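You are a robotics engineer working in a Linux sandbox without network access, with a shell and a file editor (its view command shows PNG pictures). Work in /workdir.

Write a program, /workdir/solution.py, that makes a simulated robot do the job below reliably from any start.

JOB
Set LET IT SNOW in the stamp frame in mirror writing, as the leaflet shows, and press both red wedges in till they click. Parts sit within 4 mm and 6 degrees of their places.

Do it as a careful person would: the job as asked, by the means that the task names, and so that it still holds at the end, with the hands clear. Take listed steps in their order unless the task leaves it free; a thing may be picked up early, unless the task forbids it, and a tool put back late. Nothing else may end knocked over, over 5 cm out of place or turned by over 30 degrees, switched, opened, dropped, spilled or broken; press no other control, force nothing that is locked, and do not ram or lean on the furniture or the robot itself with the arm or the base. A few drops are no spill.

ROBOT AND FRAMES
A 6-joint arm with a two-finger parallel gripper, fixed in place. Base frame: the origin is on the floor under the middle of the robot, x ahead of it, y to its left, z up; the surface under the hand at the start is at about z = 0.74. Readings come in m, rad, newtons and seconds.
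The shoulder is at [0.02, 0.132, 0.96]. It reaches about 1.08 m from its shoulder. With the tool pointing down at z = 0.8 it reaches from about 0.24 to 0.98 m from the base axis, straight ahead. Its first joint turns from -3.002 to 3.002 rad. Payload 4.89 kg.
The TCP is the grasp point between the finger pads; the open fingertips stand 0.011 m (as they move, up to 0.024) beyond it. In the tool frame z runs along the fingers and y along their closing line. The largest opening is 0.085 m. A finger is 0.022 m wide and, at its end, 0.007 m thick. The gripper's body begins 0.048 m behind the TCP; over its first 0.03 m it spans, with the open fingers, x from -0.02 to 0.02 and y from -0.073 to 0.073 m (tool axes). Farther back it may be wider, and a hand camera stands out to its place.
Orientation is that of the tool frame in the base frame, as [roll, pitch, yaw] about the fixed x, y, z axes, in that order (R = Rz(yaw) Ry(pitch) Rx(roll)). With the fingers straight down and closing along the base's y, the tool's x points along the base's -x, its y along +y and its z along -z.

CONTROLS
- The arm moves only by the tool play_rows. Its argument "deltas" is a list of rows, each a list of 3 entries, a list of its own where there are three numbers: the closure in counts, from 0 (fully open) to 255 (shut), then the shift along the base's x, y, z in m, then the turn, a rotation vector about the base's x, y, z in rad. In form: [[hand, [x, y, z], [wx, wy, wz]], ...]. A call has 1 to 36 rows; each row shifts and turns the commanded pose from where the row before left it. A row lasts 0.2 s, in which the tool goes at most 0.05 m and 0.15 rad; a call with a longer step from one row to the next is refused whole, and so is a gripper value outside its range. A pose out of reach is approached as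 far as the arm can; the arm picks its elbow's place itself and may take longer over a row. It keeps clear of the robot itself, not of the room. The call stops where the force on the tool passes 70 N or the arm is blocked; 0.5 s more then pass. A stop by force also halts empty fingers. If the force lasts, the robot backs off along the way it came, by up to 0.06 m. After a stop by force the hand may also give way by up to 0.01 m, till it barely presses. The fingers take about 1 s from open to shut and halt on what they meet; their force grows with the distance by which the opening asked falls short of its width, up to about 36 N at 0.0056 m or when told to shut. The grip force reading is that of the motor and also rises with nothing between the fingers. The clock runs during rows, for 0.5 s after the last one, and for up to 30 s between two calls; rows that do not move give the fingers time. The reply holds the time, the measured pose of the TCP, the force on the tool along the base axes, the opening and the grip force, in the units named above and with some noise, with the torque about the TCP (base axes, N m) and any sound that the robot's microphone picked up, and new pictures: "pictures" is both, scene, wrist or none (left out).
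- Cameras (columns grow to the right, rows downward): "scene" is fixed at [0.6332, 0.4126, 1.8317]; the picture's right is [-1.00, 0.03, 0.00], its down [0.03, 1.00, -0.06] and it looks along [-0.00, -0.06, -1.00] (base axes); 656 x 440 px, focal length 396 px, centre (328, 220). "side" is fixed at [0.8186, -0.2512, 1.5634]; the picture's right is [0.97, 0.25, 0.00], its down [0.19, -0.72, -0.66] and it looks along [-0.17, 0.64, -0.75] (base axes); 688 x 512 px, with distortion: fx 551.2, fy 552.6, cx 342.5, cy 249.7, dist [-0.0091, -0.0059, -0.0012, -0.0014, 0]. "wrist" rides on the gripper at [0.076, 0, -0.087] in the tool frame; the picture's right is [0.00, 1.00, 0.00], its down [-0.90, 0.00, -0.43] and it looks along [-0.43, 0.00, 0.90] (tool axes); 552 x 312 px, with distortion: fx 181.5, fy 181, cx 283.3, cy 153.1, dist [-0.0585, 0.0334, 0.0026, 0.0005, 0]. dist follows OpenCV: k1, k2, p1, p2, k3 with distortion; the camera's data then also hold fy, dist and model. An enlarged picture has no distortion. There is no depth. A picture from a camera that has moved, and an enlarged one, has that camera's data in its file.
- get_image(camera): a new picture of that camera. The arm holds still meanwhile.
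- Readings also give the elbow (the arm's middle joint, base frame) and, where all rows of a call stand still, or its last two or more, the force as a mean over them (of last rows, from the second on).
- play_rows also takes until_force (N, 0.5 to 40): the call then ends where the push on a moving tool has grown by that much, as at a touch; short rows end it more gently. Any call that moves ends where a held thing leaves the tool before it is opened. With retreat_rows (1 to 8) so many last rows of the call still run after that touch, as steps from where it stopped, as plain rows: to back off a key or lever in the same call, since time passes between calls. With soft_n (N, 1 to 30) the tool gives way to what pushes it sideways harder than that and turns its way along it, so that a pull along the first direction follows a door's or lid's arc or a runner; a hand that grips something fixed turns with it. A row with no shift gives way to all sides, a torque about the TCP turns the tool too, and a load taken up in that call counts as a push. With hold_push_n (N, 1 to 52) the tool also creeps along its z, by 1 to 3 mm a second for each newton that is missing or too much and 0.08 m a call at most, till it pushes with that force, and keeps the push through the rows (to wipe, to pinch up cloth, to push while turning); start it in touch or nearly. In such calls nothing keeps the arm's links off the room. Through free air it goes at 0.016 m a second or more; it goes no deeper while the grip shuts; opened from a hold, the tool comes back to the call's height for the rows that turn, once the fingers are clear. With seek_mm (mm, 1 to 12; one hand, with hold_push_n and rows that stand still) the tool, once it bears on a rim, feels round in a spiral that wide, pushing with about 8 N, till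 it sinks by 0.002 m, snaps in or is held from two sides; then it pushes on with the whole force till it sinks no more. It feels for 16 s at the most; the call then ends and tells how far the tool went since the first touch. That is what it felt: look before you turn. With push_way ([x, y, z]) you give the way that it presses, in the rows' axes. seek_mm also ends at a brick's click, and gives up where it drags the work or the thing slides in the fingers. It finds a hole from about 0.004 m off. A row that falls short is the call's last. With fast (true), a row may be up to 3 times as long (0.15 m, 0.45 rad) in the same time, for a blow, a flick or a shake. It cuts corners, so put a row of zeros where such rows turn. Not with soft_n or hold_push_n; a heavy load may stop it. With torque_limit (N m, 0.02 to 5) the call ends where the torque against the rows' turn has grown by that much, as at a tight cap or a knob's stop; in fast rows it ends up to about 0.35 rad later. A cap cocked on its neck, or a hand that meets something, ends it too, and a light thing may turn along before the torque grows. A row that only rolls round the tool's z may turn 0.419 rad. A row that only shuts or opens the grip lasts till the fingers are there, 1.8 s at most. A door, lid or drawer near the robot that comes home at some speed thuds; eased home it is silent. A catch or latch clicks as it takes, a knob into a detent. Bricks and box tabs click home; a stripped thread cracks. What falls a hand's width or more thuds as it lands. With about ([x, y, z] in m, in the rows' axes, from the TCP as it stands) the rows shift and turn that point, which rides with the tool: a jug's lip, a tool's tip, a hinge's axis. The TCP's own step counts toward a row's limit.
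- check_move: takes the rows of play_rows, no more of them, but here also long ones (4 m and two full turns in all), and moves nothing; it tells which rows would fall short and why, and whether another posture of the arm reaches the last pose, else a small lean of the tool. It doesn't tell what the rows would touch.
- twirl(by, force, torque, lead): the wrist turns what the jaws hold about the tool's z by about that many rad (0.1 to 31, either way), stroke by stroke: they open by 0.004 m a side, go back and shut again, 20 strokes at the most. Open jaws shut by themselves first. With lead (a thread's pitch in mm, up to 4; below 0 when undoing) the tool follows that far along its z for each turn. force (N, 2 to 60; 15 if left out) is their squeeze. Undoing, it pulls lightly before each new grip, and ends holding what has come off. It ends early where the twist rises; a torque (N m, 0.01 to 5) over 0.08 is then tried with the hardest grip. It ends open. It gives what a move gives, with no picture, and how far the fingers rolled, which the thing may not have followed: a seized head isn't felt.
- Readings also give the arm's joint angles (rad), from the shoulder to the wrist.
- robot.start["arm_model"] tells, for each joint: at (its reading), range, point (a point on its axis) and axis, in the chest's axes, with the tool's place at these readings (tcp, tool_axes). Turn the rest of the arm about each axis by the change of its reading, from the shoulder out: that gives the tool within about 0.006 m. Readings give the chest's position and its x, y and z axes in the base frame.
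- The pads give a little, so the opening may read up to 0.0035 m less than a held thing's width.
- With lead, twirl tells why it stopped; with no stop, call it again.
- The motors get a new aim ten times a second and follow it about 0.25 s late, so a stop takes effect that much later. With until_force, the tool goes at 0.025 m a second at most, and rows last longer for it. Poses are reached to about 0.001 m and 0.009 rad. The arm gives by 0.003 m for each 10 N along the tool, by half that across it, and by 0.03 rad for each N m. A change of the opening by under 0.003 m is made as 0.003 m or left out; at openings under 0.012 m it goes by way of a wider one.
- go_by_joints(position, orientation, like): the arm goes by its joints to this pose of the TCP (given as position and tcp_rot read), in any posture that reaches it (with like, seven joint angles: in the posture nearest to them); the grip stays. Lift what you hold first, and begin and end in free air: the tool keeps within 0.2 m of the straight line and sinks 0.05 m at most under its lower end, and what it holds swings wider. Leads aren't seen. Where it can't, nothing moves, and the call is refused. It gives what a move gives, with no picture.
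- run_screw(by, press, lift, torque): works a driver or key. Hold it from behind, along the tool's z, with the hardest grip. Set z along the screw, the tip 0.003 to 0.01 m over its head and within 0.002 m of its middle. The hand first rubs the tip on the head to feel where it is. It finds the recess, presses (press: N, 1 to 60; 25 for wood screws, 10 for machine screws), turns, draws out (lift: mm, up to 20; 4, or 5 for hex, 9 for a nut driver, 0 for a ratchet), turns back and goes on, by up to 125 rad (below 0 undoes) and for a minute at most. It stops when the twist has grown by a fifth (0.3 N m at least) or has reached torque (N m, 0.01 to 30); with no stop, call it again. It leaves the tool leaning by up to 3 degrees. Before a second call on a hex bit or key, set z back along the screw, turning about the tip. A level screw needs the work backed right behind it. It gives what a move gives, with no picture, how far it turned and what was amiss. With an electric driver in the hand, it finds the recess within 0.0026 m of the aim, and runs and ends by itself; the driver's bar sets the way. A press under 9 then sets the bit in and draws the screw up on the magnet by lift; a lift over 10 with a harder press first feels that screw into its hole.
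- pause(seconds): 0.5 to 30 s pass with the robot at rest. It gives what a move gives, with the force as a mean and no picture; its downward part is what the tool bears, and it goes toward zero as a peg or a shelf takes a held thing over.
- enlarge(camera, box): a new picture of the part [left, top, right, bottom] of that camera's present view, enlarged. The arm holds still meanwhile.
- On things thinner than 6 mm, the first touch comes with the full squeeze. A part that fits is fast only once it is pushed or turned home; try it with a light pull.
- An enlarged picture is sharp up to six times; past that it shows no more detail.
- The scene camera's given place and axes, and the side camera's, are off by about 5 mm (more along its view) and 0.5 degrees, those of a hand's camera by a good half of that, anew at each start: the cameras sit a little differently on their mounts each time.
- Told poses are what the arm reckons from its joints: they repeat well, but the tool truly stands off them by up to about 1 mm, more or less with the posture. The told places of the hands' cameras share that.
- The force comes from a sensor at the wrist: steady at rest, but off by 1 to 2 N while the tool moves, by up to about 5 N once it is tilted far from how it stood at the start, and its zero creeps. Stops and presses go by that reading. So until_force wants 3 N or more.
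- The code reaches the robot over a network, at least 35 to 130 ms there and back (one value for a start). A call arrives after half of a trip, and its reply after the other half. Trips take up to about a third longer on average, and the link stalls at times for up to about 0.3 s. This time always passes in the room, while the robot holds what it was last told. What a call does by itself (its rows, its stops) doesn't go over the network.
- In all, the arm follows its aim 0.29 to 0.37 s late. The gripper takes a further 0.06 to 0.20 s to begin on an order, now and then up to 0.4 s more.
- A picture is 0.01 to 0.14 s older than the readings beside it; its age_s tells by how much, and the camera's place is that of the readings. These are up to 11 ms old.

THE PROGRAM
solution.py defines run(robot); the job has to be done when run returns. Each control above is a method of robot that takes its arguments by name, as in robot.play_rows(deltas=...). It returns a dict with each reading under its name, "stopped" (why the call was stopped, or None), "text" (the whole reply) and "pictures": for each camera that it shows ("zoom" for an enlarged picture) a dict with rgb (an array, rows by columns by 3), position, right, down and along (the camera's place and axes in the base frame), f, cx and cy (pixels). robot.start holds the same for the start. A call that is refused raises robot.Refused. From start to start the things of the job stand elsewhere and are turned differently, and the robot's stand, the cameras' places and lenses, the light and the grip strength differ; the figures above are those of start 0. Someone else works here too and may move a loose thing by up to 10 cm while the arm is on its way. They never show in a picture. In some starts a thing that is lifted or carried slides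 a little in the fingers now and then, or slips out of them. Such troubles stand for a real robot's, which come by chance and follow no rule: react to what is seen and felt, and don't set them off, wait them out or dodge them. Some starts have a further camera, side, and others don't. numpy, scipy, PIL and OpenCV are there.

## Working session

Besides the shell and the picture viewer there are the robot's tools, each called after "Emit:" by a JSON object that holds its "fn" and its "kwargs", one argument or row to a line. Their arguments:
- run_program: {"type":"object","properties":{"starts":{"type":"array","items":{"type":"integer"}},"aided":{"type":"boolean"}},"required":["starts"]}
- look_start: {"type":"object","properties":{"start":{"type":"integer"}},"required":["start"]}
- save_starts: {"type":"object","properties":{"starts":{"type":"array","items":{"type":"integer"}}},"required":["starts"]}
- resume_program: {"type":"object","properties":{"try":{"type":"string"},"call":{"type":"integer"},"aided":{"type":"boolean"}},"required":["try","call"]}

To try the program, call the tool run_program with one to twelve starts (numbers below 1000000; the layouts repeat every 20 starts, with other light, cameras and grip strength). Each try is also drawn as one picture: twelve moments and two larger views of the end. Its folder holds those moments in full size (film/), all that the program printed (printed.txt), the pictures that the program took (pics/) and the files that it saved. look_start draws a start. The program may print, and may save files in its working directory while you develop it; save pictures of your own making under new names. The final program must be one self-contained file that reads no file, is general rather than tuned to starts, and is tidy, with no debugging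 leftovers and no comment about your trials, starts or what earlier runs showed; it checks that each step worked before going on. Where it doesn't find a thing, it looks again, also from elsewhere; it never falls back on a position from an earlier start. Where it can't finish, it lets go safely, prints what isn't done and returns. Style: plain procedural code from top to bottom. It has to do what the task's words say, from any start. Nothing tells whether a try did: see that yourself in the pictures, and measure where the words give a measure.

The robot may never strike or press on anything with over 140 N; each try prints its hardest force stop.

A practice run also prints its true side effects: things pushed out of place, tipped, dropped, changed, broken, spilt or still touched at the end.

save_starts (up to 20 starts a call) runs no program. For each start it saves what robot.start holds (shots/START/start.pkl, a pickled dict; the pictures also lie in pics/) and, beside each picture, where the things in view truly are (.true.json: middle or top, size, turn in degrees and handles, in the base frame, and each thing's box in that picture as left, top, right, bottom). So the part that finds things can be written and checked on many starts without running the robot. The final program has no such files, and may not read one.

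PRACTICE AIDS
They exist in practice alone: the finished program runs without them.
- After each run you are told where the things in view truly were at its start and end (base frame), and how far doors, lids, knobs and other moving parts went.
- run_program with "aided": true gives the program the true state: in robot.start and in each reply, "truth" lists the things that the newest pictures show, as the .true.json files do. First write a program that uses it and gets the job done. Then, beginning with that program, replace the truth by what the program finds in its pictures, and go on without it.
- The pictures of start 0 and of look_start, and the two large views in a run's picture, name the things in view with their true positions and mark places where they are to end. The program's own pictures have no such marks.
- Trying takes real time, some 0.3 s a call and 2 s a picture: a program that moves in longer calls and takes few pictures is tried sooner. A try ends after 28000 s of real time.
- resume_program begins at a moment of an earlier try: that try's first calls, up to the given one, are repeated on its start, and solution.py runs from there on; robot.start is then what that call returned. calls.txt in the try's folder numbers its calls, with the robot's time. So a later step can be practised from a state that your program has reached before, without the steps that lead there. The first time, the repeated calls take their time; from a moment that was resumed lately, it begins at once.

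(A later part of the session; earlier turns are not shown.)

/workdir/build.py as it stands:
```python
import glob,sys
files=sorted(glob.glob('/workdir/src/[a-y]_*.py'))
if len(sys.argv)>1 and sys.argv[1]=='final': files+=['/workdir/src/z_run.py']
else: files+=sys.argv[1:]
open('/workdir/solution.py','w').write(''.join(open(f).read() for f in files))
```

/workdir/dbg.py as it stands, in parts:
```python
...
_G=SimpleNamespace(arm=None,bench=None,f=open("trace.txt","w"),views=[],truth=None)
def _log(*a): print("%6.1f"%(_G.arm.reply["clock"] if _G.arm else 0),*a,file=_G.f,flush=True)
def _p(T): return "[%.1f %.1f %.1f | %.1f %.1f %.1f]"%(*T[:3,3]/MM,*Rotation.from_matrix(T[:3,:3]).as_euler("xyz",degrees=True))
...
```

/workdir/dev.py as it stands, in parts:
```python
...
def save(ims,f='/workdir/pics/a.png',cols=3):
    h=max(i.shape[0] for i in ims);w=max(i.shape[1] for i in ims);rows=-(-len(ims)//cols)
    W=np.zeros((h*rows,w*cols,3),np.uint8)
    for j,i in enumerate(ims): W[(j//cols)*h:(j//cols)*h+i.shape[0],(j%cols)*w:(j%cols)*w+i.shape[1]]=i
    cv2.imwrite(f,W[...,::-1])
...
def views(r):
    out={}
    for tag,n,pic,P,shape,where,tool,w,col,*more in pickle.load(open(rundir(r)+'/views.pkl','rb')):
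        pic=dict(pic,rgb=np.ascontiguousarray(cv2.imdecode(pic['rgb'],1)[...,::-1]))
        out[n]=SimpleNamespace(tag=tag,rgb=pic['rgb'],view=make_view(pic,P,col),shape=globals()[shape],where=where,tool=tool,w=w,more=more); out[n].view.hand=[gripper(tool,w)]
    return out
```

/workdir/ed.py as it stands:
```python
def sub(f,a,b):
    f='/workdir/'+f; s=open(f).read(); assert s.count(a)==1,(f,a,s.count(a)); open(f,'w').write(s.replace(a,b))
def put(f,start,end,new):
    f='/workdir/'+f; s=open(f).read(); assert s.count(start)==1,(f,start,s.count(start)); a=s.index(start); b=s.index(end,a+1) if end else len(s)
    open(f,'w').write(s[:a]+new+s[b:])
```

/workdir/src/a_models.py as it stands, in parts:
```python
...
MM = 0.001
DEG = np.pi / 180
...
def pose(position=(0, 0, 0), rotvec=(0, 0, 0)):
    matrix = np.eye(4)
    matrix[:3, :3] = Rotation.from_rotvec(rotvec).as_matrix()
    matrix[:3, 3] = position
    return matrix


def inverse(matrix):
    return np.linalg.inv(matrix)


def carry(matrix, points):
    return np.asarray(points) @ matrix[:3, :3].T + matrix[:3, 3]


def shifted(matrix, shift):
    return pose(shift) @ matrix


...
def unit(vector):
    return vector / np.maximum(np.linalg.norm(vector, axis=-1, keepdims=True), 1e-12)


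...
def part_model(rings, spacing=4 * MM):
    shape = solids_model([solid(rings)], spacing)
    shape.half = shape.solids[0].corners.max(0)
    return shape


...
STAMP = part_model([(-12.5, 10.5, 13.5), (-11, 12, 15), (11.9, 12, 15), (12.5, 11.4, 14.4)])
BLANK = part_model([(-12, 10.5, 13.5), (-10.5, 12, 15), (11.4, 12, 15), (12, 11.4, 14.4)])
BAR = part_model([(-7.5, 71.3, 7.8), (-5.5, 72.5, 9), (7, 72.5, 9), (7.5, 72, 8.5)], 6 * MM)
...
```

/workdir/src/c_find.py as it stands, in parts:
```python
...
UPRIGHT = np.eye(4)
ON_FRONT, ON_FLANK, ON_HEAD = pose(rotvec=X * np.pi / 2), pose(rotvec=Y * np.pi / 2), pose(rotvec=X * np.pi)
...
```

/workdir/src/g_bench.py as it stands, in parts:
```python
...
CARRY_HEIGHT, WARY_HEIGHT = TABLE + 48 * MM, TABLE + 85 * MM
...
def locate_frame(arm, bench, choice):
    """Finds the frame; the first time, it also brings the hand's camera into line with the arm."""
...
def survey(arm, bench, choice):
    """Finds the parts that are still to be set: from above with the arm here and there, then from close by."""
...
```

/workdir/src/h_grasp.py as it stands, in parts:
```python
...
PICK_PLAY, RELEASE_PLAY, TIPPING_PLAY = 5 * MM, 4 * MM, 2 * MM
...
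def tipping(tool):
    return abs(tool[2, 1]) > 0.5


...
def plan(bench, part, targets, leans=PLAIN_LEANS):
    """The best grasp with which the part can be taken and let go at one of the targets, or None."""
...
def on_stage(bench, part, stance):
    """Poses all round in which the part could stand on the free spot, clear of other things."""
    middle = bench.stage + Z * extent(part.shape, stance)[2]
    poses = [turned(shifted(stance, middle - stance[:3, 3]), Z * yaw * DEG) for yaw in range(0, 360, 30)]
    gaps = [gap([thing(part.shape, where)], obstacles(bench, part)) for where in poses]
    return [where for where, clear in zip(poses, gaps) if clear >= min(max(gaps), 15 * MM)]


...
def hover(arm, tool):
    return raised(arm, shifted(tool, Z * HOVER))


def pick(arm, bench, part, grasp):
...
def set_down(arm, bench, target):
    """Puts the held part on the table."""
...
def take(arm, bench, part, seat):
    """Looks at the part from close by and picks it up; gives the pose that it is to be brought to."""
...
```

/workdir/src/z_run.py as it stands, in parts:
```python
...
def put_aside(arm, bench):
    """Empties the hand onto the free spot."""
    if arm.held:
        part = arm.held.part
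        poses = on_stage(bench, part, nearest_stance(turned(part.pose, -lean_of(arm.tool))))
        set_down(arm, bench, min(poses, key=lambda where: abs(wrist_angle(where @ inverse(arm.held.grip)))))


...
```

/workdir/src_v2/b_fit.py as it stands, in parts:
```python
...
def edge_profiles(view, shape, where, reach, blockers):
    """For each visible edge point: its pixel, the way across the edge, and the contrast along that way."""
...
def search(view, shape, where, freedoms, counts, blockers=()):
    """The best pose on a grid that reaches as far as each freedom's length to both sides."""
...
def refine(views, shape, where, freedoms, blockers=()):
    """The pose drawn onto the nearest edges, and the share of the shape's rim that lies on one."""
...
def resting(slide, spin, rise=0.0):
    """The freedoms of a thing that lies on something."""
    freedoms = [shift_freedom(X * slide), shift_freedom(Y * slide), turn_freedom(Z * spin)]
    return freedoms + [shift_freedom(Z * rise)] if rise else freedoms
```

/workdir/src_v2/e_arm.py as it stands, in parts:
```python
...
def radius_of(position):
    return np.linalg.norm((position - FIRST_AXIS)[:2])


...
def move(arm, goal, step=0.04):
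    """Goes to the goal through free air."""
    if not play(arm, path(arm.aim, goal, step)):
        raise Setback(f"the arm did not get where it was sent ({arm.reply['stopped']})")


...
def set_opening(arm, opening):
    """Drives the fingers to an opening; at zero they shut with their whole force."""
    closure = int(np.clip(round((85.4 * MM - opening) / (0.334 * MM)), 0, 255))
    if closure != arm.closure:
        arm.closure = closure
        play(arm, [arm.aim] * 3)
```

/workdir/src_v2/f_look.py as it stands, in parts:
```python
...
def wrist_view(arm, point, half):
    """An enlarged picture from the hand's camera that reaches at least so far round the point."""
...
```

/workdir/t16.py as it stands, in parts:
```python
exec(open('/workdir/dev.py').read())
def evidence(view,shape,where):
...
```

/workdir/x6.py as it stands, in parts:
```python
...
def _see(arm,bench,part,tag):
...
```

Emit:
{"fn": "run_program", "kwargs": {
  "starts": [6,11,3],
  "aided": true
}}

```text
start 6: the program ran to its end; ended at 344 s after 217 calls; force stops 0; side effects: none; picture: runs/038_start6/film.png
truly, at the start (base frame, m): stamp frame middle [0.638, 0.502, 0.749], turned -49.0 degrees; letter l stamp middle [0.523, 0.586, 0.754], turned 166.0 degrees; letter e stamp middle [0.843, 0.232, 0.759], turned 169.0 degrees; letter t stamp middle [0.375, 0.643, 0.759], turned 131.0 degrees; blank spacer middle [0.705, 0.251, 0.757], turned 58.0 degrees; letter i stamp middle [0.744, 0.318, 0.759], turned -54.0 degrees; letter t stamp middle [0.31, 0.678, 0.759], turned -48.0 degrees; snowflake stamp middle [0.445, 0.612, 0.759], turned -123.0 degrees; letter s stamp middle [0.784, 0.221, 0.759], turned -46.0 degrees; letter n stamp middle [0.368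, 0.566, 0.759], turned -23.0 degrees; letter o stamp middle [0.736, 0.368, 0.759], turned -41.0 degrees; letter w stamp middle [0.371, 0.743, 0.759], turned 72.0 degrees; snowflake stamp middle [0.689, 0.338, 0.759], turned 161.0 degrees; spacing bar middle [0.453, 0.748, 0.752], turned -45.0 degrees; spacing bar middle [0.85, 0.351, 0.752], turned -45.0 degrees; locking wedge middle [0.55, 0.681, 0.753], turned 97.0 degrees
truly, at the end (base frame, m): stamp frame middle [0.638, 0.502, 0.749], turned -49.0 degrees; letter l stamp middle [0.523, 0.586, 0.754], turned 166.0 degrees; letter e stamp middle [0.843, 0.232, 0.759], turned 169.0 degrees; letter t stamp middle [0.375, 0.643, 0.759], turned 131.0 degrees; blank spacer middle [0.705, 0.251, 0.757], turned 58.0 degrees; letter i stamp middle [0.744, 0.318, 0.759], turned -54.0 degrees; letter t stamp middle [0.31, 0.678, 0.759], turned -48.0 degrees; snowflake stamp middle [0.445, 0.612, 0.759], turned -123.0 degrees; letter s stamp middle [0.784, 0.221, 0.759], turned -46.0 degrees; letter n stamp middle [0.368, 0.566, 0.759], turned -23.0 degrees; letter o stamp middle [0.736, 0.368, 0.759], turned -41.0 degrees; letter w stamp middle [0.371, 0.743, 0.759], turned 72.0 degrees; snowflake stamp middle [0.689, 0.338, 0.759], turned 161.0 degrees; spacing bar middle [0.475, 0.371, 0.747], turned -150.0 degrees; spacing bar middle [0.85, 0.351, 0.752], turned -45.0 degrees; locking wedge middle [0.55, 0.681, 0.753], turned 97.0 degrees
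Not done: the L is not in its place; the E is not in its place; the T is not in its place; the blank is not in its place; the I is not in its place; the T is not in its place; the bar is not in its place; the snowflake is not in its place; the S is not in its place; the N is not in its place; the O is not in its place; the W is not in its place; the snowflake is not in its place; the bar is not in its place; the wedge is not in its place; the wedge is not in its place; a wedge has not clicked; a wedge has not clicked.

start 11: the program ran to its end; ended at 473 s after 263 calls; force stops 0; side effects: none; picture: runs/038_start11/film.png
truly, at the start (base frame, m): stamp frame middle [0.597, -0.217, 0.749], turned -92.0 degrees; letter l stamp middle [0.528, 0.047, 0.759], turned 1.0 degrees; letter e stamp middle [0.618, -0.573, 0.759], turned -33.0 degrees; letter t stamp middle [0.672, -0.082, 0.754], turned 87.0 degrees; blank spacer middle [0.505, -0.478, 0.757], turned -11.0 degrees; letter i stamp middle [0.647, -0.451, 0.759], turned 100.0 degrees; letter t stamp middle [0.577, 0.061, 0.759], turned -153.0 degrees; snowflake stamp middle [0.646, -0.011, 0.759], turned 4.0 degrees; letter s stamp middle [0.594, -0.442, 0.759], turned 105.0 degrees; letter n stamp middle [0.517, 0.147, 0.759], turned 49.0 degrees; letter o stamp middle [0.676, -0.337, 0.754], turned -135.0 degrees; letter w stamp middle [0.535, 0.004, 0.759], turned -91.0 degrees; snowflake stamp middle [0.576, -0.394, 0.759], turned 56.0 degrees; spacing bar middle [0.693, 0.084, 0.752], turned -90.0 degrees; spacing bar middle [0.699, -0.503, 0.752], turned -90.0 degrees; locking wedge middle [0.7, -0.021, 0.753], turned -141.0 degrees
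truly, at the end (base frame, m): stamp frame middle [0.597, -0.217, 0.749], turned -92.0 degrees; letter l stamp middle [0.528, 0.047, 0.759], turned 1.0 degrees; letter e stamp middle [0.618, -0.573, 0.759], turned -33.0 degrees; letter t stamp middle [0.672, -0.082, 0.754], turned 87.0 degrees; blank spacer middle [0.435, -0.217, 0.752], turned -30.0 degrees; letter i stamp middle [0.647, -0.451, 0.759], turned 100.0 degrees; letter t stamp middle [0.577, 0.061, 0.759], turned -153.0 degrees; snowflake stamp middle [0.646, -0.011, 0.759], turned 4.0 degrees; letter s stamp middle [0.594, -0.442, 0.759], turned 105.0 degrees; letter n stamp middle [0.517, 0.147, 0.759], turned 49.0 degrees; letter o stamp middle [0.676, -0.337, 0.754], turned -135.0 degrees; letter w stamp middle [0.535, 0.004, 0.759], turned -91.0 degrees; snowflake stamp middle [0.576, -0.394, 0.759], turned 56.0 degrees; spacing bar middle [0.693, 0.083, 0.752], turned -90.0 degrees; spacing bar middle [0.699, -0.503, 0.752], turned -90.0 degrees; locking wedge middle [0.7, -0.021, 0.753], turned -141.0 degrees
Not done: the L is not in its place; the E is not in its place; the T is not in its place; the blank is not in its place; the I is not in its place; the T is not in its place; the bar is not in its place; the snowflake is not in its place; the S is not in its place; the N is not in its place; the O is not in its place; the W is not in its place; the snowflake is not in its place; the bar is not in its place; the wedge is not in its place; the wedge is not in its place; a wedge has not clicked; a wedge has not clicked.

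start 3: the program ran to its end; ended at 504 s after 279 calls; force stops 0; side effects: none; picture: runs/038_start3/film.png
truly, at the start (base frame, m): stamp frame middle [0.623, 0.393, 0.749], turned 133.0 degrees; letter l stamp middle [0.393, 0.494, 0.759], turned 46.0 degrees; letter e stamp middle [0.842, 0.148, 0.759], turned -34.0 degrees; letter t stamp middle [0.309, 0.581, 0.759], turned 45.0 degrees; blank spacer middle [0.697, 0.14, 0.757], turned 138.0 degrees; letter i stamp middle [0.806, 0.113, 0.759], turned -131.0 degrees; letter t stamp middle [0.29, 0.487, 0.759], turned 125.0 degrees; snowflake stamp middle [0.43, 0.464, 0.759], turned -131.0 degrees; letter s stamp middle [0.788, 0.045, 0.759], turned 96.0 degrees; letter n stamp middle [0.351, 0.424, 0.759], turned -130.0 degrees; letter o stamp middle [0.7, 0.215, 0.759], turned 89.0 degrees; letter w stamp middle [0.368, 0.537, 0.759], turned -128.0 degrees; snowflake stamp middle [0.771, 0.218, 0.759], turned 128.0 degrees; spacing bar middle [0.432, 0.586, 0.752], turned -49.0 degrees; spacing bar middle [0.843, 0.233, 0.752], turned -37.0 degrees; locking wedge middle [0.475, 0.482, 0.753], turned 76.0 degrees
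truly, at the end (base frame, m): stamp frame middle [0.623, 0.393, 0.749], turned 133.0 degrees; letter l stamp middle [0.393, 0.494, 0.759], turned 46.0 degrees; letter e stamp middle [0.842, 0.148, 0.759], turned -34.0 degrees; letter t stamp middle [0.309, 0.581, 0.759], turned 45.0 degrees; blank spacer middle [0.475, 0.29, 0.752], turned 120.0 degrees; letter i stamp middle [0.806, 0.113, 0.759], turned -131.0 degrees; letter t stamp middle [0.29, 0.487, 0.759], turned 125.0 degrees; snowflake stamp middle [0.43, 0.464, 0.759], turned -131.0 degrees; letter s stamp middle [0.788, 0.045, 0.759], turned 96.0 degrees; letter n stamp middle [0.351, 0.424, 0.759], turned -130.0 degrees; letter o stamp middle [0.7, 0.215, 0.759], turned 89.0 degrees; letter w stamp middle [0.368, 0.537, 0.759], turned -128.0 degrees; snowflake stamp middle [0.771, 0.218, 0.759], turned 128.0 degrees; spacing bar middle [0.433, 0.585, 0.752], turned -48.0 degrees; spacing bar middle [0.843, 0.233, 0.752], turned -37.0 degrees; locking wedge middle [0.475, 0.482, 0.753], turned 76.0 degrees
Not done: the L is not in its place; the E is not in its place; the T is not in its place; the blank is not in its place; the I is not in its place; the T is not in its place; the bar is not in its place; the snowflake is not in its place; the S is not in its place; the N is not in its place; the O is not in its place; the W is not in its place; the snowflake is not in its place; the bar is not in its place; the wedge is not in its place; the wedge is not in its place; a wedge has not clicked; a wedge has not clicked.
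```

```bash
cd /workdir && for s in 6 11 3; do echo == $s; grep -E "SEEN|TIP|!!|ODD|NO PLAN|no turn|Error" runs/038_start$s/trace.txt | cut -c1-200; done
```

```text
== 6
 100.5 SEEN bar 0 #44 0.98 tilt 0 thinks 0 same 0.050 0.020
 100.5 TIP from 0 down (1.0666666666666667, '[-0.0 0.0 24.6 | 180.0 0.0 0.0]', '[479.0 364.6 756.6 | -54.0 0.0 -150.0]')
 130.8 SEEN bar 1 #47 0.97 tilt 0 thinks 0 same 0.050 0.018
 130.8 TIP from 0 down (1.0666666666666667, '[0.0 -0.0 24.6 | -180.0 0.0 0.0]', '[479.0 364.6 756.6 | -54.0 0.0 -150.0]')
 161.2 SEEN bar 2 #50 0.98 tilt 0 thinks 0 same 0.050 0.022
 161.2 TIP from 0 down (1.0666666666666667, '[0.0 0.0 24.6 | -180.0 0.0 0.0]', '[479.0 364.6 756.6 | -54.0 0.0 -150.0]')
 191.2 SEEN bar 3 #53 0.92 tilt 90 thinks 90 CHANGED 0.013 0.057
 191.2 TIP from 90 down (0.7272727272727273, '[0.0 -0.0 22.6 | -90.0 0.0 0.0]', '[479.0 364.6 756.3 | 36.0 0.0 -150.0]')
 220.5 SEEN bar 4 #56 0.94 tilt 180 thinks 180 same 0.110 0.050
 220.5 TIP from 180 up (1.0666666666666667, '[0.0 0.0 24.6 | 0.0 0.0 0.0]', '[479.0 364.6 756.6 | 126.0 0.0 -150.0]')
 250.6 SEEN bar 5 #59 0.92 tilt 180 thinks 180 same 0.112 0.050
 250.6 TIP from 180 up (1.0666666666666667, '[-0.0 0.0 24.6 | 0.0 0.0 0.0]', '[479.0 364.6 756.6 | 126.0 0.0 -150.0]')
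 280.8 SEEN bar 6 #62 0.94 tilt 180 thinks 180 same 0.117 0.050
 280.8 TIP from 180 up (1.0666666666666667, '[-0.0 -0.0 24.6 | 0.0 0.0 0.0]', '[479.0 364.6 756.6 | 126.0 0.0 -150.0]')
 310.9 SEEN bar 7 #65 0.93 tilt 180 thinks 180 same 0.113 0.050
 310.9 TIP from 180 up (1.0666666666666667, '[0.0 0.0 24.6 | 0.0 0.0 -0.0]', '[479.0 364.6 756.6 | 126.0 0.0 -150.0]')
 341.9 SEEN bar 8 #68 0.89 tilt 180 thinks 180 same 0.118 0.050
== 11
  89.5 SEEN bar 0 #30 0.94 tilt 0 thinks 0 same 0.050 0.018
  89.5 TIP from 0 down (1.0666666666666667, '[-0.0 0.0 24.6 | -180.0 0.0 -180.0]', '[435.6 -216.3 756.3 | -54.0 0.0 -30.0]')
 121.1 SEEN bar 1 #33 0.87 tilt 0 thinks 0 same 0.050 0.015
 121.1 TIP from 0 down (1.0666666666666667, '[-0.0 -0.0 24.6 | 180.0 0.0 180.0]', '[435.6 -216.3 756.3 | -54.0 0.0 -30.0]')
 153.1 SEEN bar 2 #36 0.89 tilt 0 thinks 0 same 0.050 0.020
 153.1 TIP from 0 down (1.0666666666666667, '[-0.0 0.0 24.6 | 180.0 0.0 180.0]', '[435.6 -216.3 756.3 | -54.0 0.0 -30.0]')
 185.2 SEEN bar 3 #39 0.94 tilt 0 thinks 0 same 0.050 0.014
 185.2 TIP from 0 down (1.0666666666666667, '[-0.0 0.0 24.6 | -180.0 0.0 -180.0]', '[435.6 -216.3 756.3 | -54.0 0.0 -30.0]')
 217.4 SEEN bar 4 #42 0.83 tilt 0 thinks 0 same 0.050 0.019
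 217.4 TIP from 0 down (1.0666666666666667, '[-0.0 0.0 24.6 | -180.0 0.0 -180.0]', '[435.6 -216.3 756.3 | -54.0 0.0 -30.0]')
 249.5 SEEN bar 5 #45 0.86 tilt 0 thinks 0 same 0.050 0.019
 249.5 TIP from 0 down (1.0666666666666667, '[-0.0 -0.0 24.6 | -180.0 0.0 -180.0]', '[435.6 -216.3 756.3 | -54.0 0.0 -30.0]')
 281.6 SEEN bar 6 #48 0.75 tilt 0 thinks 0 same 0.050 0.017
 336.3 SEEN blank 0 #53 0.81 tilt 0 thinks 0 same 0.050 0.011 0.007 0.008
 367.7 SEEN blank 1 #56 0.81 tilt 90 thinks 0 CHANGED 0.019 0.008 0.010 0.050
 398.5 SEEN blank 2 #59 0.80 tilt 180 thinks 180 same 0.063 0.050 0.031 0.056
 430.5 SEEN blank 3 #62 0.77 tilt 90 thinks 90 same 0.057 0.003 0.056 0.027
 467.9 SEEN blank 4 #65 0.80 tilt 0 thinks 0 same 0.050 0.005 0.006 0.006
 467.9 no turn
== 3
  96.2 SEEN bar 0 #30 0.96 tilt 0 thinks 0 same 0.050 0.027
  96.2 TIP from 0 down (1.0666666666666667, '[0.0 0.0 24.6 | 180.0 0.0 0.0]', '[476.2 290.0 756.9 | -54.0 0.0 -150.0]')
 126.8 SEEN bar 1 #33 0.97 tilt 0 thinks 0 same 0.050 0.024
 126.8 TIP from 0 down (1.0666666666666667, '[-0.0 -0.0 24.6 | 180.0 0.0 -0.0]', '[476.2 290.0 756.9 | -54.0 0.0 -150.0]')
 157.0 SEEN bar 2 #36 0.96 tilt 0 thinks 0 same 0.050 0.024
 157.0 TIP from 0 down (1.0666666666666667, '[-0.0 -0.0 24.6 | 180.0 0.0 0.0]', '[476.2 290.0 756.9 | -54.0 0.0 -150.0]')
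 187.5 SEEN bar 3 #39 0.97 tilt 0 thinks 0 same 0.050 0.025
 187.5 TIP from 0 down (1.0666666666666667, '[0.0 0.0 24.6 | 180.0 0.0 -0.0]', '[476.2 290.0 756.9 | -54.0 0.0 -150.0]')
 218.1 SEEN bar 4 #42 0.97 tilt 0 thinks 0 same 0.050 0.023
 218.1 TIP from 0 down (1.0666666666666667, '[0.0 0.0 24.6 | -180.0 0.0 0.0]', '[476.2 290.0 756.9 | -54.0 0.0 -150.0]')
 248.7 SEEN bar 5 #45 0.99 tilt 0 thinks 0 same 0.050 0.020
 248.7 TIP from 0 down (1.0666666666666667, '[0.0 0.0 24.6 | -180.0 0.0 0.0]', '[476.2 290.0 756.9 | -54.0 0.0 -150.0]')
 279.1 SEEN bar 6 #48 0.97 tilt 0 thinks 0 same 0.050 0.030
 337.9 SEEN blank 0 #53 0.83 tilt 0 thinks 0 same 0.050 0.007 0.007 0.009
 369.3 SEEN blank 1 #56 0.79 tilt 90 thinks 0 CHANGED 0.039 0.008 0.011 0.050
 402.0 SEEN blank 2 #59 0.84 tilt 180 thinks 90 CHANGED 0.075 0.050 0.033 0.080
 433.8 SEEN blank 3 #62 0.83 tilt 90 thinks 90 CHANGED 0.063 0.037 0.075 0.025
 470.3 SEEN blank 4 #65 0.86 tilt 0 thinks 0 same 0.050 0.007 0.009 0.012
 501.8 SEEN blank 5 #68 0.79 tilt 90 thinks 0 CHANGED 0.044 0.009 0.050 0.021
```

```bash
cd /workdir && cat > x7.py <<'EOF'


# ======== experiment: watch the release ========
def _watch(arm,tag):
    c=carry(arm.tool,Z*22*MM)
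    v=wrist_view(arm,c,30*MM)
    t=min([t for t in _G.truth if "bar" in t["name"]],key=lambda t:np.linalg.norm(np.array(t["centre"])-c))
    out=-unit(arm.aim[:3,2]*[1,1,0]); d=np.array(t["centre"])-_G.ref
    _log("  WATCH",tag,"#%d"%_G.n,"tilt",t["tilt"],"out %.1f z %.1f"%(d@out/MM,(t["centre"][2]-.74)/MM),"tip out %.1f z %.1f"%((c-_G.ref)@out/MM,(c[2]-.74)/MM),"w %.1f"%(arm.reply["grip_width"]/MM),arm.reply["wrist_force"])
_lg=let_go
def let_go(arm,play):
    if not tipping(arm.aim): return _lg(arm,play)
    _G.ref=arm.tool[:3,3].copy()
    width, arm.held = max(arm.held.width, arm.reply["grip_width"]), None
    _watch(arm,"touch")
    set_opening(arm,width+TIPPING_PLAY); _watch(arm,"open")
    for k in range(5):
        move(arm,shifted(arm.aim,-unit(arm.aim[:3,2]*[1,1,0])*4*MM),step=4*MM); _watch(arm,k)
    move(arm, hover(arm, arm.aim), step=8 * MM)
def do_job(arm,bench,choice):
    put_aside(arm,bench); locate_frame(arm,bench,choice); survey(arm,bench,choice)
    arm.safe_height=CARRY_HEIGHT
    if choice>2: return []
    part=min([p for p in bench.parts if p.family=="bar"],key=lambda p:radius_of(p.pose[:3,3])); home=part.pose
    set_down(arm,bench,take(arm,bench,part,None))
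    for k in range(2):
        tilt=_see(arm,bench,part,k); bench.tried=[]
        if tilt>5: break
        g=plan(bench,part,[shifted(w,Z*(5,9)[k]*MM) for s in (1,-1) for w in on_stage(bench,part,pose(rotvec=X*s*54*DEG))])
        _log("TIP from",tilt,(g.cost,_p(g.grip),_p(g.target)))
        pick(arm,bench,part,g); set_down(arm,bench,g.target)
    _see(arm,bench,part,k)
    return []
EOF
python3 build.py src/z_run.py dbg.py x6.py x7.py
```

```text
(no output)
```

Emit:
{"fn": "run_program", "kwargs": {
  "starts": [11],
  "aided": true
}}

```text
start 11: the program ran to its end; ended at 207 s after 157 calls; force stops 0; side effects: none; picture: runs/039_start11/film.png
truly, at the start (base frame, m): stamp frame middle [0.597, -0.217, 0.749], turned -92.0 degrees; letter l stamp middle [0.528, 0.047, 0.759], turned 1.0 degrees; letter e stamp middle [0.618, -0.573, 0.759], turned -33.0 degrees; letter t stamp middle [0.672, -0.082, 0.754], turned 87.0 degrees; blank spacer middle [0.505, -0.478, 0.757], turned -11.0 degrees; letter i stamp middle [0.647, -0.451, 0.759], turned 100.0 degrees; letter t stamp middle [0.577, 0.061, 0.759], turned -153.0 degrees; snowflake stamp middle [0.646, -0.011, 0.759], turned 4.0 degrees; letter s stamp middle [0.594, -0.442, 0.759], turned 105.0 degrees; letter n stamp middle [0.517, 0.147, 0.759], turned 49.0 degrees; letter o stamp middle [0.676, -0.337, 0.754], turned -135.0 degrees; letter w stamp middle [0.535, 0.004, 0.759], turned -91.0 degrees; snowflake stamp middle [0.576, -0.394, 0.759], turned 56.0 degrees; spacing bar middle [0.693, 0.084, 0.752], turned -90.0 degrees; spacing bar middle [0.699, -0.503, 0.752], turned -90.0 degrees; locking wedge middle [0.7, -0.021, 0.753], turned -141.0 degrees
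truly, at the end (base frame, m): stamp frame middle [0.597, -0.217, 0.749], turned -92.0 degrees; letter l stamp middle [0.528, 0.047, 0.759], turned 1.0 degrees; letter e stamp middle [0.618, -0.573, 0.759], turned -33.0 degrees; letter t stamp middle [0.672, -0.082, 0.754], turned 87.0 degrees; blank spacer middle [0.505, -0.478, 0.757], turned -11.0 degrees; letter i stamp middle [0.647, -0.451, 0.759], turned 100.0 degrees; letter t stamp middle [0.577, 0.061, 0.759], turned -153.0 degrees; snowflake stamp middle [0.646, -0.011, 0.759], turned 4.0 degrees; letter s stamp middle [0.594, -0.442, 0.759], turned 105.0 degrees; letter n stamp middle [0.517, 0.147, 0.759], turned 49.0 degrees; letter o stamp middle [0.676, -0.337, 0.754], turned -135.0 degrees; letter w stamp middle [0.535, 0.004, 0.759], turned -91.0 degrees; snowflake stamp middle [0.576, -0.394, 0.759], turned 56.0 degrees; spacing bar middle [0.431, -0.225, 0.748], turned -30.0 degrees; spacing bar middle [0.699, -0.503, 0.752], turned -90.0 degrees; locking wedge middle [0.7, -0.021, 0.753], turned -141.0 degrees
Setback: the bar did not come to lie between the fingers.
Not done: the L is not in its place; the E is not in its place; the T is not in its place; the blank is not in its place; the I is not in its place; the T is not in its place; the bar is not in its place; the snowflake is not in its place; the S is not in its place; the N is not in its place; the O is not in its place; the W is not in its place; the snowflake is not in its place; the bar is not in its place; the wedge is not in its place; the wedge is not in its place; a wedge has not clicked; a wedge has not clicked.
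```

```bash
cd /workdir && grep -E "SEEN|TIP|!!|ODD|NO PLAN|no turn|Error|WATCH|feel" runs/039_start11/trace.txt | cut -c1-200; ls runs/039_start11/pics | tail -25
```

```text
  16.7   feel True short [-0.2 -0.1 -9.4] F [-0.2 -0.3  0.9] tips [ 0.2  0.  -0.6]
  68.4   feel False short [-0.5  0.3  0.3] F [-0.4 -0.   0.6] tips [-307.4   77.9    2.9]
  71.8 !! pick Setback the bar did not come to lie between the fingers #27
 112.0   feel False short [-0.1 -0.2 -0.3] F [ 0.3 -0.2  0.8] tips [-328.1   27.6    3.5]
 121.0   feel False short [-0.3 -1.  -0.3] F [-0.4  0.1  0.7] held [5.4 -160.6 9.8 | 0.2 -0.1 -147.8]
 123.7   feel True short [-0.  -0.9 -8.4] F [-0.5  0.4  1.4] held [5.2 -160.6 1.9 | 0.2 0.2 -147.8]
 131.8 SEEN bar 0 #51 0.95 tilt 0 thinks 0 same 0.050 0.017
 131.8 TIP from 0 (1.0666666666666667, '[-0.0 0.0 24.6 | -180.0 0.0 -180.0]', '[435.5 -216.2 756.4 | -54.0 0.0 -30.0]')
 140.4   feel False short [-0.  -0.2  0.3] F [-0.1 -0.3  0.9] tips [   4.7 -161.     1.6]
 149.2   feel False short [-0.4 -0.3  0.6] F [-4.6 -0.6  1.3] held [5.5 -161.1 18.1 | -53.9 -0.1 62.1]
 152.6   feel True short [-0.5 -0.1 -3.7] F [-4.4 -0.7  2.1] held [5.6 -161.4 6.4 | -53.9 -0.0 62.1]
 152.6   WATCH touch #53 tilt 54 out -20.3 z 13.0 tip out -17.8 z 13.9 w 18.0 [-0.5, 4.4, 2.1]
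 153.9   WATCH open #54 tilt 0 out -26.1 z 8.0 tip out -17.9 z 14.4 w 19.5 [-1.1, 4.3, 3.0]
 155.1   WATCH 0 #55 tilt 0 out -26.1 z 8.0 tip out -13.8 z 13.9 w 19.5 [-1.7, 4.2, 3.2]
 156.3   WATCH 1 #56 tilt 0 out -26.1 z 8.0 tip out -10.2 z 14.5 w 19.5 [-0.7, 4.0, 2.9]
 157.5   WATCH 2 #57 tilt 0 out -26.1 z 8.0 tip out -6.0 z 14.4 w 19.5 [-1.1, 3.4, 2.2]
 158.7   WATCH 3 #58 tilt 0 out -26.1 z 8.0 tip out -1.9 z 14.3 w 19.5 [-1.4, 3.4, 2.7]
 159.8   WATCH 4 #59 tilt 0 out -26.1 z 8.0 tip out 2.0 z 14.3 w 19.5 [-1.4, 3.8, 2.6]
 168.0 SEEN bar 1 #61 0.92 tilt 0 thinks 0 same 0.050 0.015
 168.0 TIP from 0 (0.7272727272727273, '[-0.0 -0.0 21.1 | -180.0 0.0 -180.0]', '[435.5 -216.2 760.4 | -54.0 0.0 -30.0]')
 177.4   feel False short [-0.   0.2  0.8] F [0.  0.  0.8] tips [  10.9 -164.3   -2.4]
 185.5   feel False short [-0.   0.2 -0.7] F [-5.2 -0.9  1.1] held [5.1 -161.7 23.4 | -54.0 -0.1 61.9]
 189.1   feel True short [-0.  -0.5 -2. ] F [-4.4 -1.   1.8] held [5.1 -161.0 8.7 | -54.0 -0.1 61.9]
 189.1   WATCH touch #63 tilt 54 out -16.7 z 15.0 tip out -17.8 z 13.9 w 18.0 [-0.8, 4.4, 1.8]
 190.4   WATCH open #64 tilt 0 out -27.0 z 8.0 tip out -17.8 z 14.3 w 19.5 [-1.1, 4.7, 3.4]
 191.6   WATCH 0 #65 tilt 0 out -27.0 z 8.0 tip out -13.6 z 13.9 w 19.5 [-1.0, 3.8, 2.3]
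 192.8   WATCH 1 #66 tilt 0 out -27.0 z 8.0 tip out -10.1 z 14.4 w 19.5 [-1.3, 3.9, 2.5]
 194.0   WATCH 2 #67 tilt 0 out -27.0 z 8.0 tip out -6.3 z 14.1 w 19.5 [-1.5, 4.2, 3.0]
 195.2   WATCH 3 #68 tilt 0 out -27.0 z 8.0 tip out -2.3 z 13.9 w 19.5 [-1.7, 4.2, 3.3]
 196.3   WATCH 4 #69 tilt 0 out -27.0 z 8.0 tip out 1.3 z 14.7 w 19.5 [-1.1, 3.5, 2.3]
 204.4 SEEN bar 1 #71 0.93 tilt 0 thinks 0 same 0.050 0.020
142_zoom.png
147_zoom.json
147_zoom.png
149_zoom.json
149_zoom.png
157_zoom.json
157_zoom.png
161_zoom.json
161_zoom.png
163_zoom.json
163_zoom.png
165_zoom.json
165_zoom.png
167_zoom.json
167_zoom.png
169_zoom.json
169_zoom.png
171_zoom.json
171_zoom.png
173_zoom.json
173_zoom.png
178_zoom.json
178_zoom.png
180_zoom.json
180_zoom.png
```

```bash
cd /workdir && cat > t17.py <<'EOF'
exec(open('/workdir/dev.py').read())
ims=[]
for r,ns in (('038_start11',(53,56,59,62,65)),('038_start3',(56,59,62,68))):
    V=views(r)
    for n in ns:
        im=V[n].rgb; h,w=im.shape[:2]; im=np.ascontiguousarray(im[:,w//2-h*6//10:w//2+h*6//10]); cv2.putText(im,r[4:]+' %d'%n,(5,15),0,.5,(255,255,0)); ims.append(im)
save(ims,cols=3)
EOF
python3 t17.py; sed -n 1,22p runs/039_start11/trace.txt | cut -c1-200
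```

```text
   7.2 sight [598.3 -215.5 746.0 | 0.0 0.0 -91.9] [141.5 139.1 129.1] vs stamp frame d=[ 1.3  1.5 -3. ] yaw 0.1
  16.7   feel True short [-0.2 -0.1 -9.4] F [-0.2 -0.3  0.9] tips [ 0.2  0.  -0.6]
  18.2 floor 745.6697176956939
  40.0 calib n 6 median 0.13 max 1.18 [-1.   1.9 -1.1  5.4 -2.2  0.5 -1.1 -1.4 -1.4]
  40.0 calib n 6 median 0.13 max 0.99 [ 0.1 -0.1 -0.  -0.4 -0.5 -0.2  0.   0.  -0.1]
  40.0 calib n 6 median 0.13 max 0.90 [ 0.1  0.   0.   0.  -0.3 -0.2  0.   0.  -0. ]
  40.0 calibrated [597.3 -216.9 745.7 | 0.0 0.0 -91.9] [75.7 -1.4 -87.6 | -25.2 -0.1 90.1] vs stamp frame d=[ 0.3  0.1 -3.3] yaw 0.1
  40.0  frame #17 0.86 d [0.2 0.0 0.0 | 0.0 0.0 0.0]
  46.0 survey sno:0.99 W:0.99 T:0.98 L:0.97 I:0.96 O:0.96 S:0.94 T:0.93 sno:0.92 E:0.88 N:0.81 bla:0.91 bar:0.99 bar:0.94 wed:0.91 wed:0.90 trays 2 leaflet 1 stage [ 435.7 -216.6  739.7]
  46.0  plan 2.2s grip [-0.0 -0.0 21.1 | -180.0 0.0 0.0] cost 0.7 w 18 room 4.3 wrist 1.5 STAGE
  60.4  inspect #27 bar 0.98 [685.7 87.9 752.0 | 0.0 0.0 89.7] moved [-7.   4.6  0. ] vs spacing bar d=[ 24.7 -11.1  -0. ] yaw -1.3
  60.4  plan 2.1s grip [-0.0 0.0 21.1 | -180.0 0.0 0.0] cost 0.7 w 18 room 4.3 wrist 1.5 STAGE
  68.4   feel False short [-0.5  0.3  0.3] F [-0.4 -0.   0.6] tips [-307.4   77.9    2.9]
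  71.8 !! pick Setback the bar did not come to lie between the fingers #27
  84.6 sight [597.2 -216.6 745.7 | 0.0 0.0 -92.0] [139.5 137.3 127.3] vs stamp frame d=[ 0.2  0.4 -3.3] yaw 0.0
  84.6  frame #38 0.90 d [0.1 -0.1 0.0 | 0.0 0.0 -0.0]
  87.9 survey sno:0.99 T:0.97 W:0.96 O:0.96 L:0.95 I:0.95 S:0.95 T:0.93 sno:0.92 E:0.88 N:0.87 bla:0.89 bar:0.99 bar:0.93 wed:0.92 wed:0.90 trays 2 leaflet 1 stage [ 435.5 -216.2  739.7]
  87.9  plan 2.3s grip [0.0 0.0 21.1 | -180.0 0.0 0.0] cost 0.7 w 18 room 4.3 wrist 1.5 STAGE
 103.6  inspect #48 bar 0.98 [635.8 110.3 752.0 | 0.0 0.0 92.9] moved [0.6 1.7 0. ] vs spacing bar d=[-0.2  0.3 -0. ] yaw -0.1
 103.6  plan 2.2s grip [0.0 0.0 21.1 | -180.0 0.0 0.0] cost 0.7 w 18 room 4.3 wrist 1.5 STAGE
 112.0   feel False short [-0.1 -0.2 -0.3] F [ 0.3 -0.2  0.8] tips [-328.1   27.6    3.5]
 113.7  picked w 18.0 [-0.1, -0.2, 0.9]
```

View /workdir/pics/a.png

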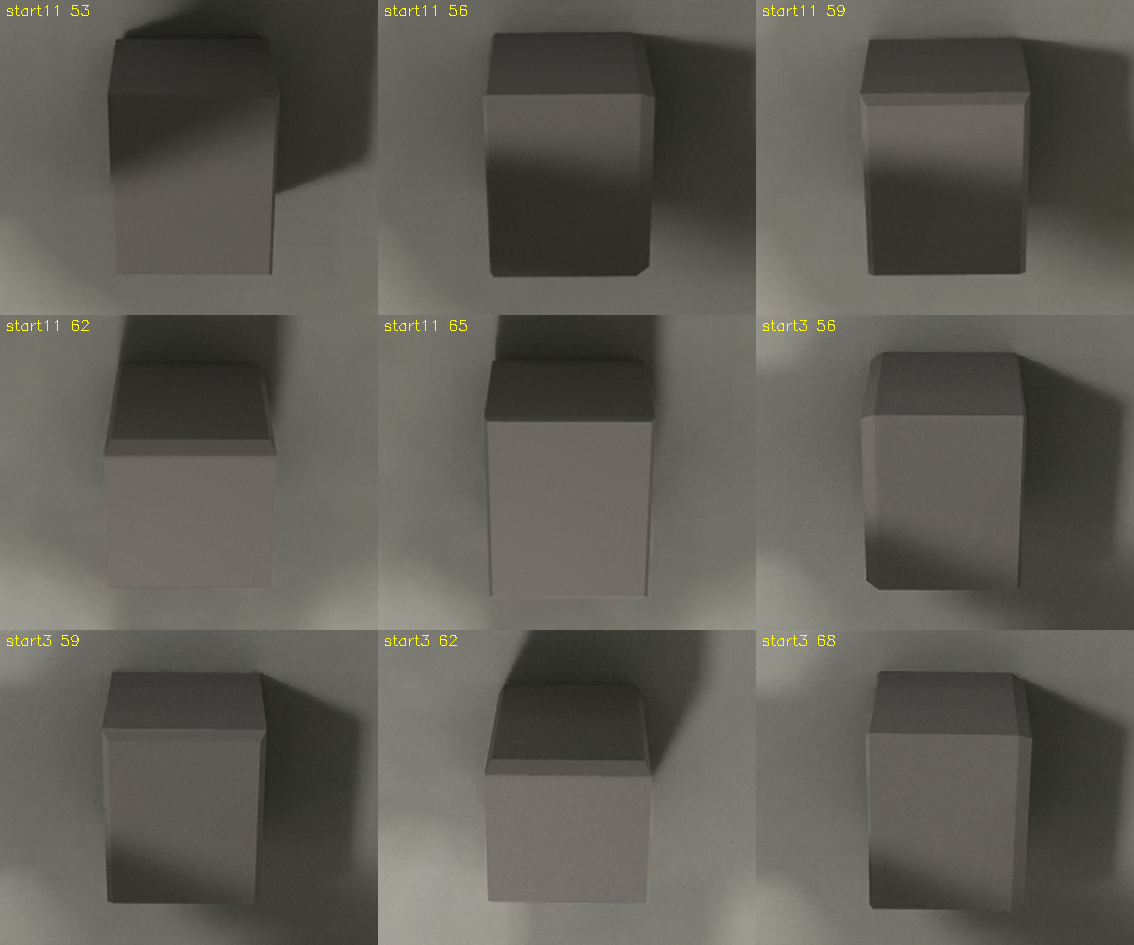

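```bash
cd /workdir && python3 - <<'EOF'
from ed import *
sub('src/a_models.py','BLANK = part_model([(-12, 10.5, 13.5), (-10.5, 12, 15), (11.4, 12, 15), (12, 11.4, 14.4)])','BLANK = part_model([(-12, 10.8, 13.8), (-10, 12, 15), (11.5, 12, 15), (12, 11.5, 14.5)])')
EOF
cat > t18.py <<'EOF'
exec(open('/workdir/dev.py').read())
import sys,re
def cc(view,shape,where):
    where = refine([view], shape, where, resting(1 * MM, 1 * DEG, 1 * MM))[0]
    edges = edge_profiles(view, shape, where, 0, ())
    s = edges.slope[~edges.rim & (edges.points[:, 2] < 0)].max(1) if edges else []
    return "%3d/%3d/%3d(%2d)"%(*np.percentile(s,[15,30,50])*1000,len(s)) if len(s) else "      -        "
for r in sys.argv[1:]:
    V=views(r); L={int(re.search(r'#(\d+)',l).group(1)):l for l in open('runs/%s/trace.txt'%r) if 'SEEN' in l}
    for n,v in V.items():
        if v.tag!='way': continue
        turns=[UPRIGHT, ON_HEAD] + [ON_FLANK, inverse(ON_FLANK)] * (v.shape is BLANK)
        print(r[4:],n,' '.join(L[n].split()[2:3]+L[n].split()[6:11]).ljust(36),*["%3d: %s"%(np.arccos(np.clip((v.where@t)[2,2],-1,1))/DEG+.5,cc(v.view,v.shape,v.where@t)) for t in turns])
EOF
python3 t18.py 038_start6 038_start11 038_start3
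```

```text
start6 44 bar tilt 0 thinks 0 same               0:       -         180:  18/ 19/ 26(18)
start6 47 bar tilt 0 thinks 0 same               0:       -         180:  24/ 26/ 30(18)
start6 50 bar tilt 0 thinks 0 same               0:       -         180:  16/ 21/ 29(18)
start6 53 bar tilt 90 thinks 90 CHANGED         90:  44/ 53/ 56( 9)  90:   7/  8/ 10( 9)
start6 56 bar tilt 180 thinks 180 same         180:  57/ 74/108(18)   0:       -        
start6 59 bar tilt 180 thinks 180 same         180:  59/ 62/104(18)   0:       -        
start6 62 bar tilt 180 thinks 180 same         180:  57/ 74/104(18)   0:       -        
start6 65 bar tilt 180 thinks 180 same         180:  61/ 66/108(18)   0:       -        
start6 68 bar tilt 180 thinks 180 same         180:  58/ 62/116(18)   0:       -        
start11 30 bar tilt 0 thinks 0 same               0:       -         180:  20/ 23/ 32(18)
start11 33 bar tilt 0 thinks 0 same               0:       -         180:  21/ 25/ 34(18)
start11 36 bar tilt 0 thinks 0 same               0:       -         180:  11/ 19/ 23(18)
start11 39 bar tilt 0 thinks 0 same               0:       -         180:  28/ 31/ 34(18)
start11 42 bar tilt 0 thinks 0 same               0:       -         180:  24/ 30/ 36(18)
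start11 45 bar tilt 0 thinks 0 same               0:       -         180:  20/ 24/ 33(18)
start11 48 bar tilt 0 thinks 0 same               0:       -         180:  28/ 32/ 35(18)
start11 53 blank tilt 0 thinks 0 same             0:       -         180:   8/ 10/ 15(27)  90:   4/  6/  9(17)  90:   6/ 10/ 21(17)
start11 56 blank tilt 90 thinks 0 CHANGED         0:       -         180:   5/  8/ 15(27)  90:  18/ 28/ 36(17)  90:   4/  6/  6(17)
start11 59 blank tilt 180 thinks 180 same       180:  48/ 54/ 69(27)   0:       -          90:   4/  5/  7(17)  90:   3/  4/  5(17)
start11 62 blank tilt 90 thinks 90 same          90:  54/ 67/ 71(27)  90:   2/  3/  3( 6)  90:   3/  4/  7(17)  90:   1/  3/  6(17)
start11 65 blank tilt 0 thinks 0 same             0:       -         180:   3/  7/ 22(27)  90:   2/  2/  4(17)  90:   2/  4/  6(17)
start3 30 bar tilt 0 thinks 0 same               0:       -         180:  17/ 22/ 34(18)
start3 33 bar tilt 0 thinks 0 same               0:       -         180:  29/ 32/ 40(18)
start3 36 bar tilt 0 thinks 0 same               0:       -         180:  25/ 39/ 46(18)
start3 39 bar tilt 0 thinks 0 same               0:       -         180:  24/ 27/ 43(18)
start3 42 bar tilt 0 thinks 0 same               0:       -         180:  10/ 14/ 29(18)
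start3 45 bar tilt 0 thinks 0 same               0:       -         180:  19/ 23/ 27(18)
start3 48 bar tilt 0 thinks 0 same               0:       -         180:  16/ 23/ 39(18)
start3 53 blank tilt 0 thinks 0 same             0:       -         180:   8/  9/ 13(27)  90:   5/  6/  8(17)  90:   3/  6/ 10(17)
start3 56 blank tilt 90 thinks 0 CHANGED         0:       -         180:   7/  9/ 17(27)  90:  20/ 27/ 56(17)  90:   5/  6/  9(17)
start3 59 blank tilt 180 thinks 90 CHANGED      90:   4/  7/ 15(17)  90:   3/  5/  8(17) 180:  25/ 39/ 74(27)   0:       -        
start3 62 blank tilt 90 thinks 90 CHANGED       90:   4/  6/ 14(17)  90:   4/  8/  9(17)  90:   2/  3/  3( 6)  90:  46/ 69/ 80(27)
start3 65 blank tilt 0 thinks 0 same             0:       -         180:   9/ 11/ 14(27)  90:   5/  6/  7(17)  90:   5/  6/  9(17)
start3 68 blank tilt 90 thinks 0 CHANGED         0:       -         180:   5/  8/ 10(27)  90:   3/  5/  6(17)  90:  56/ 60/ 65(17)
```

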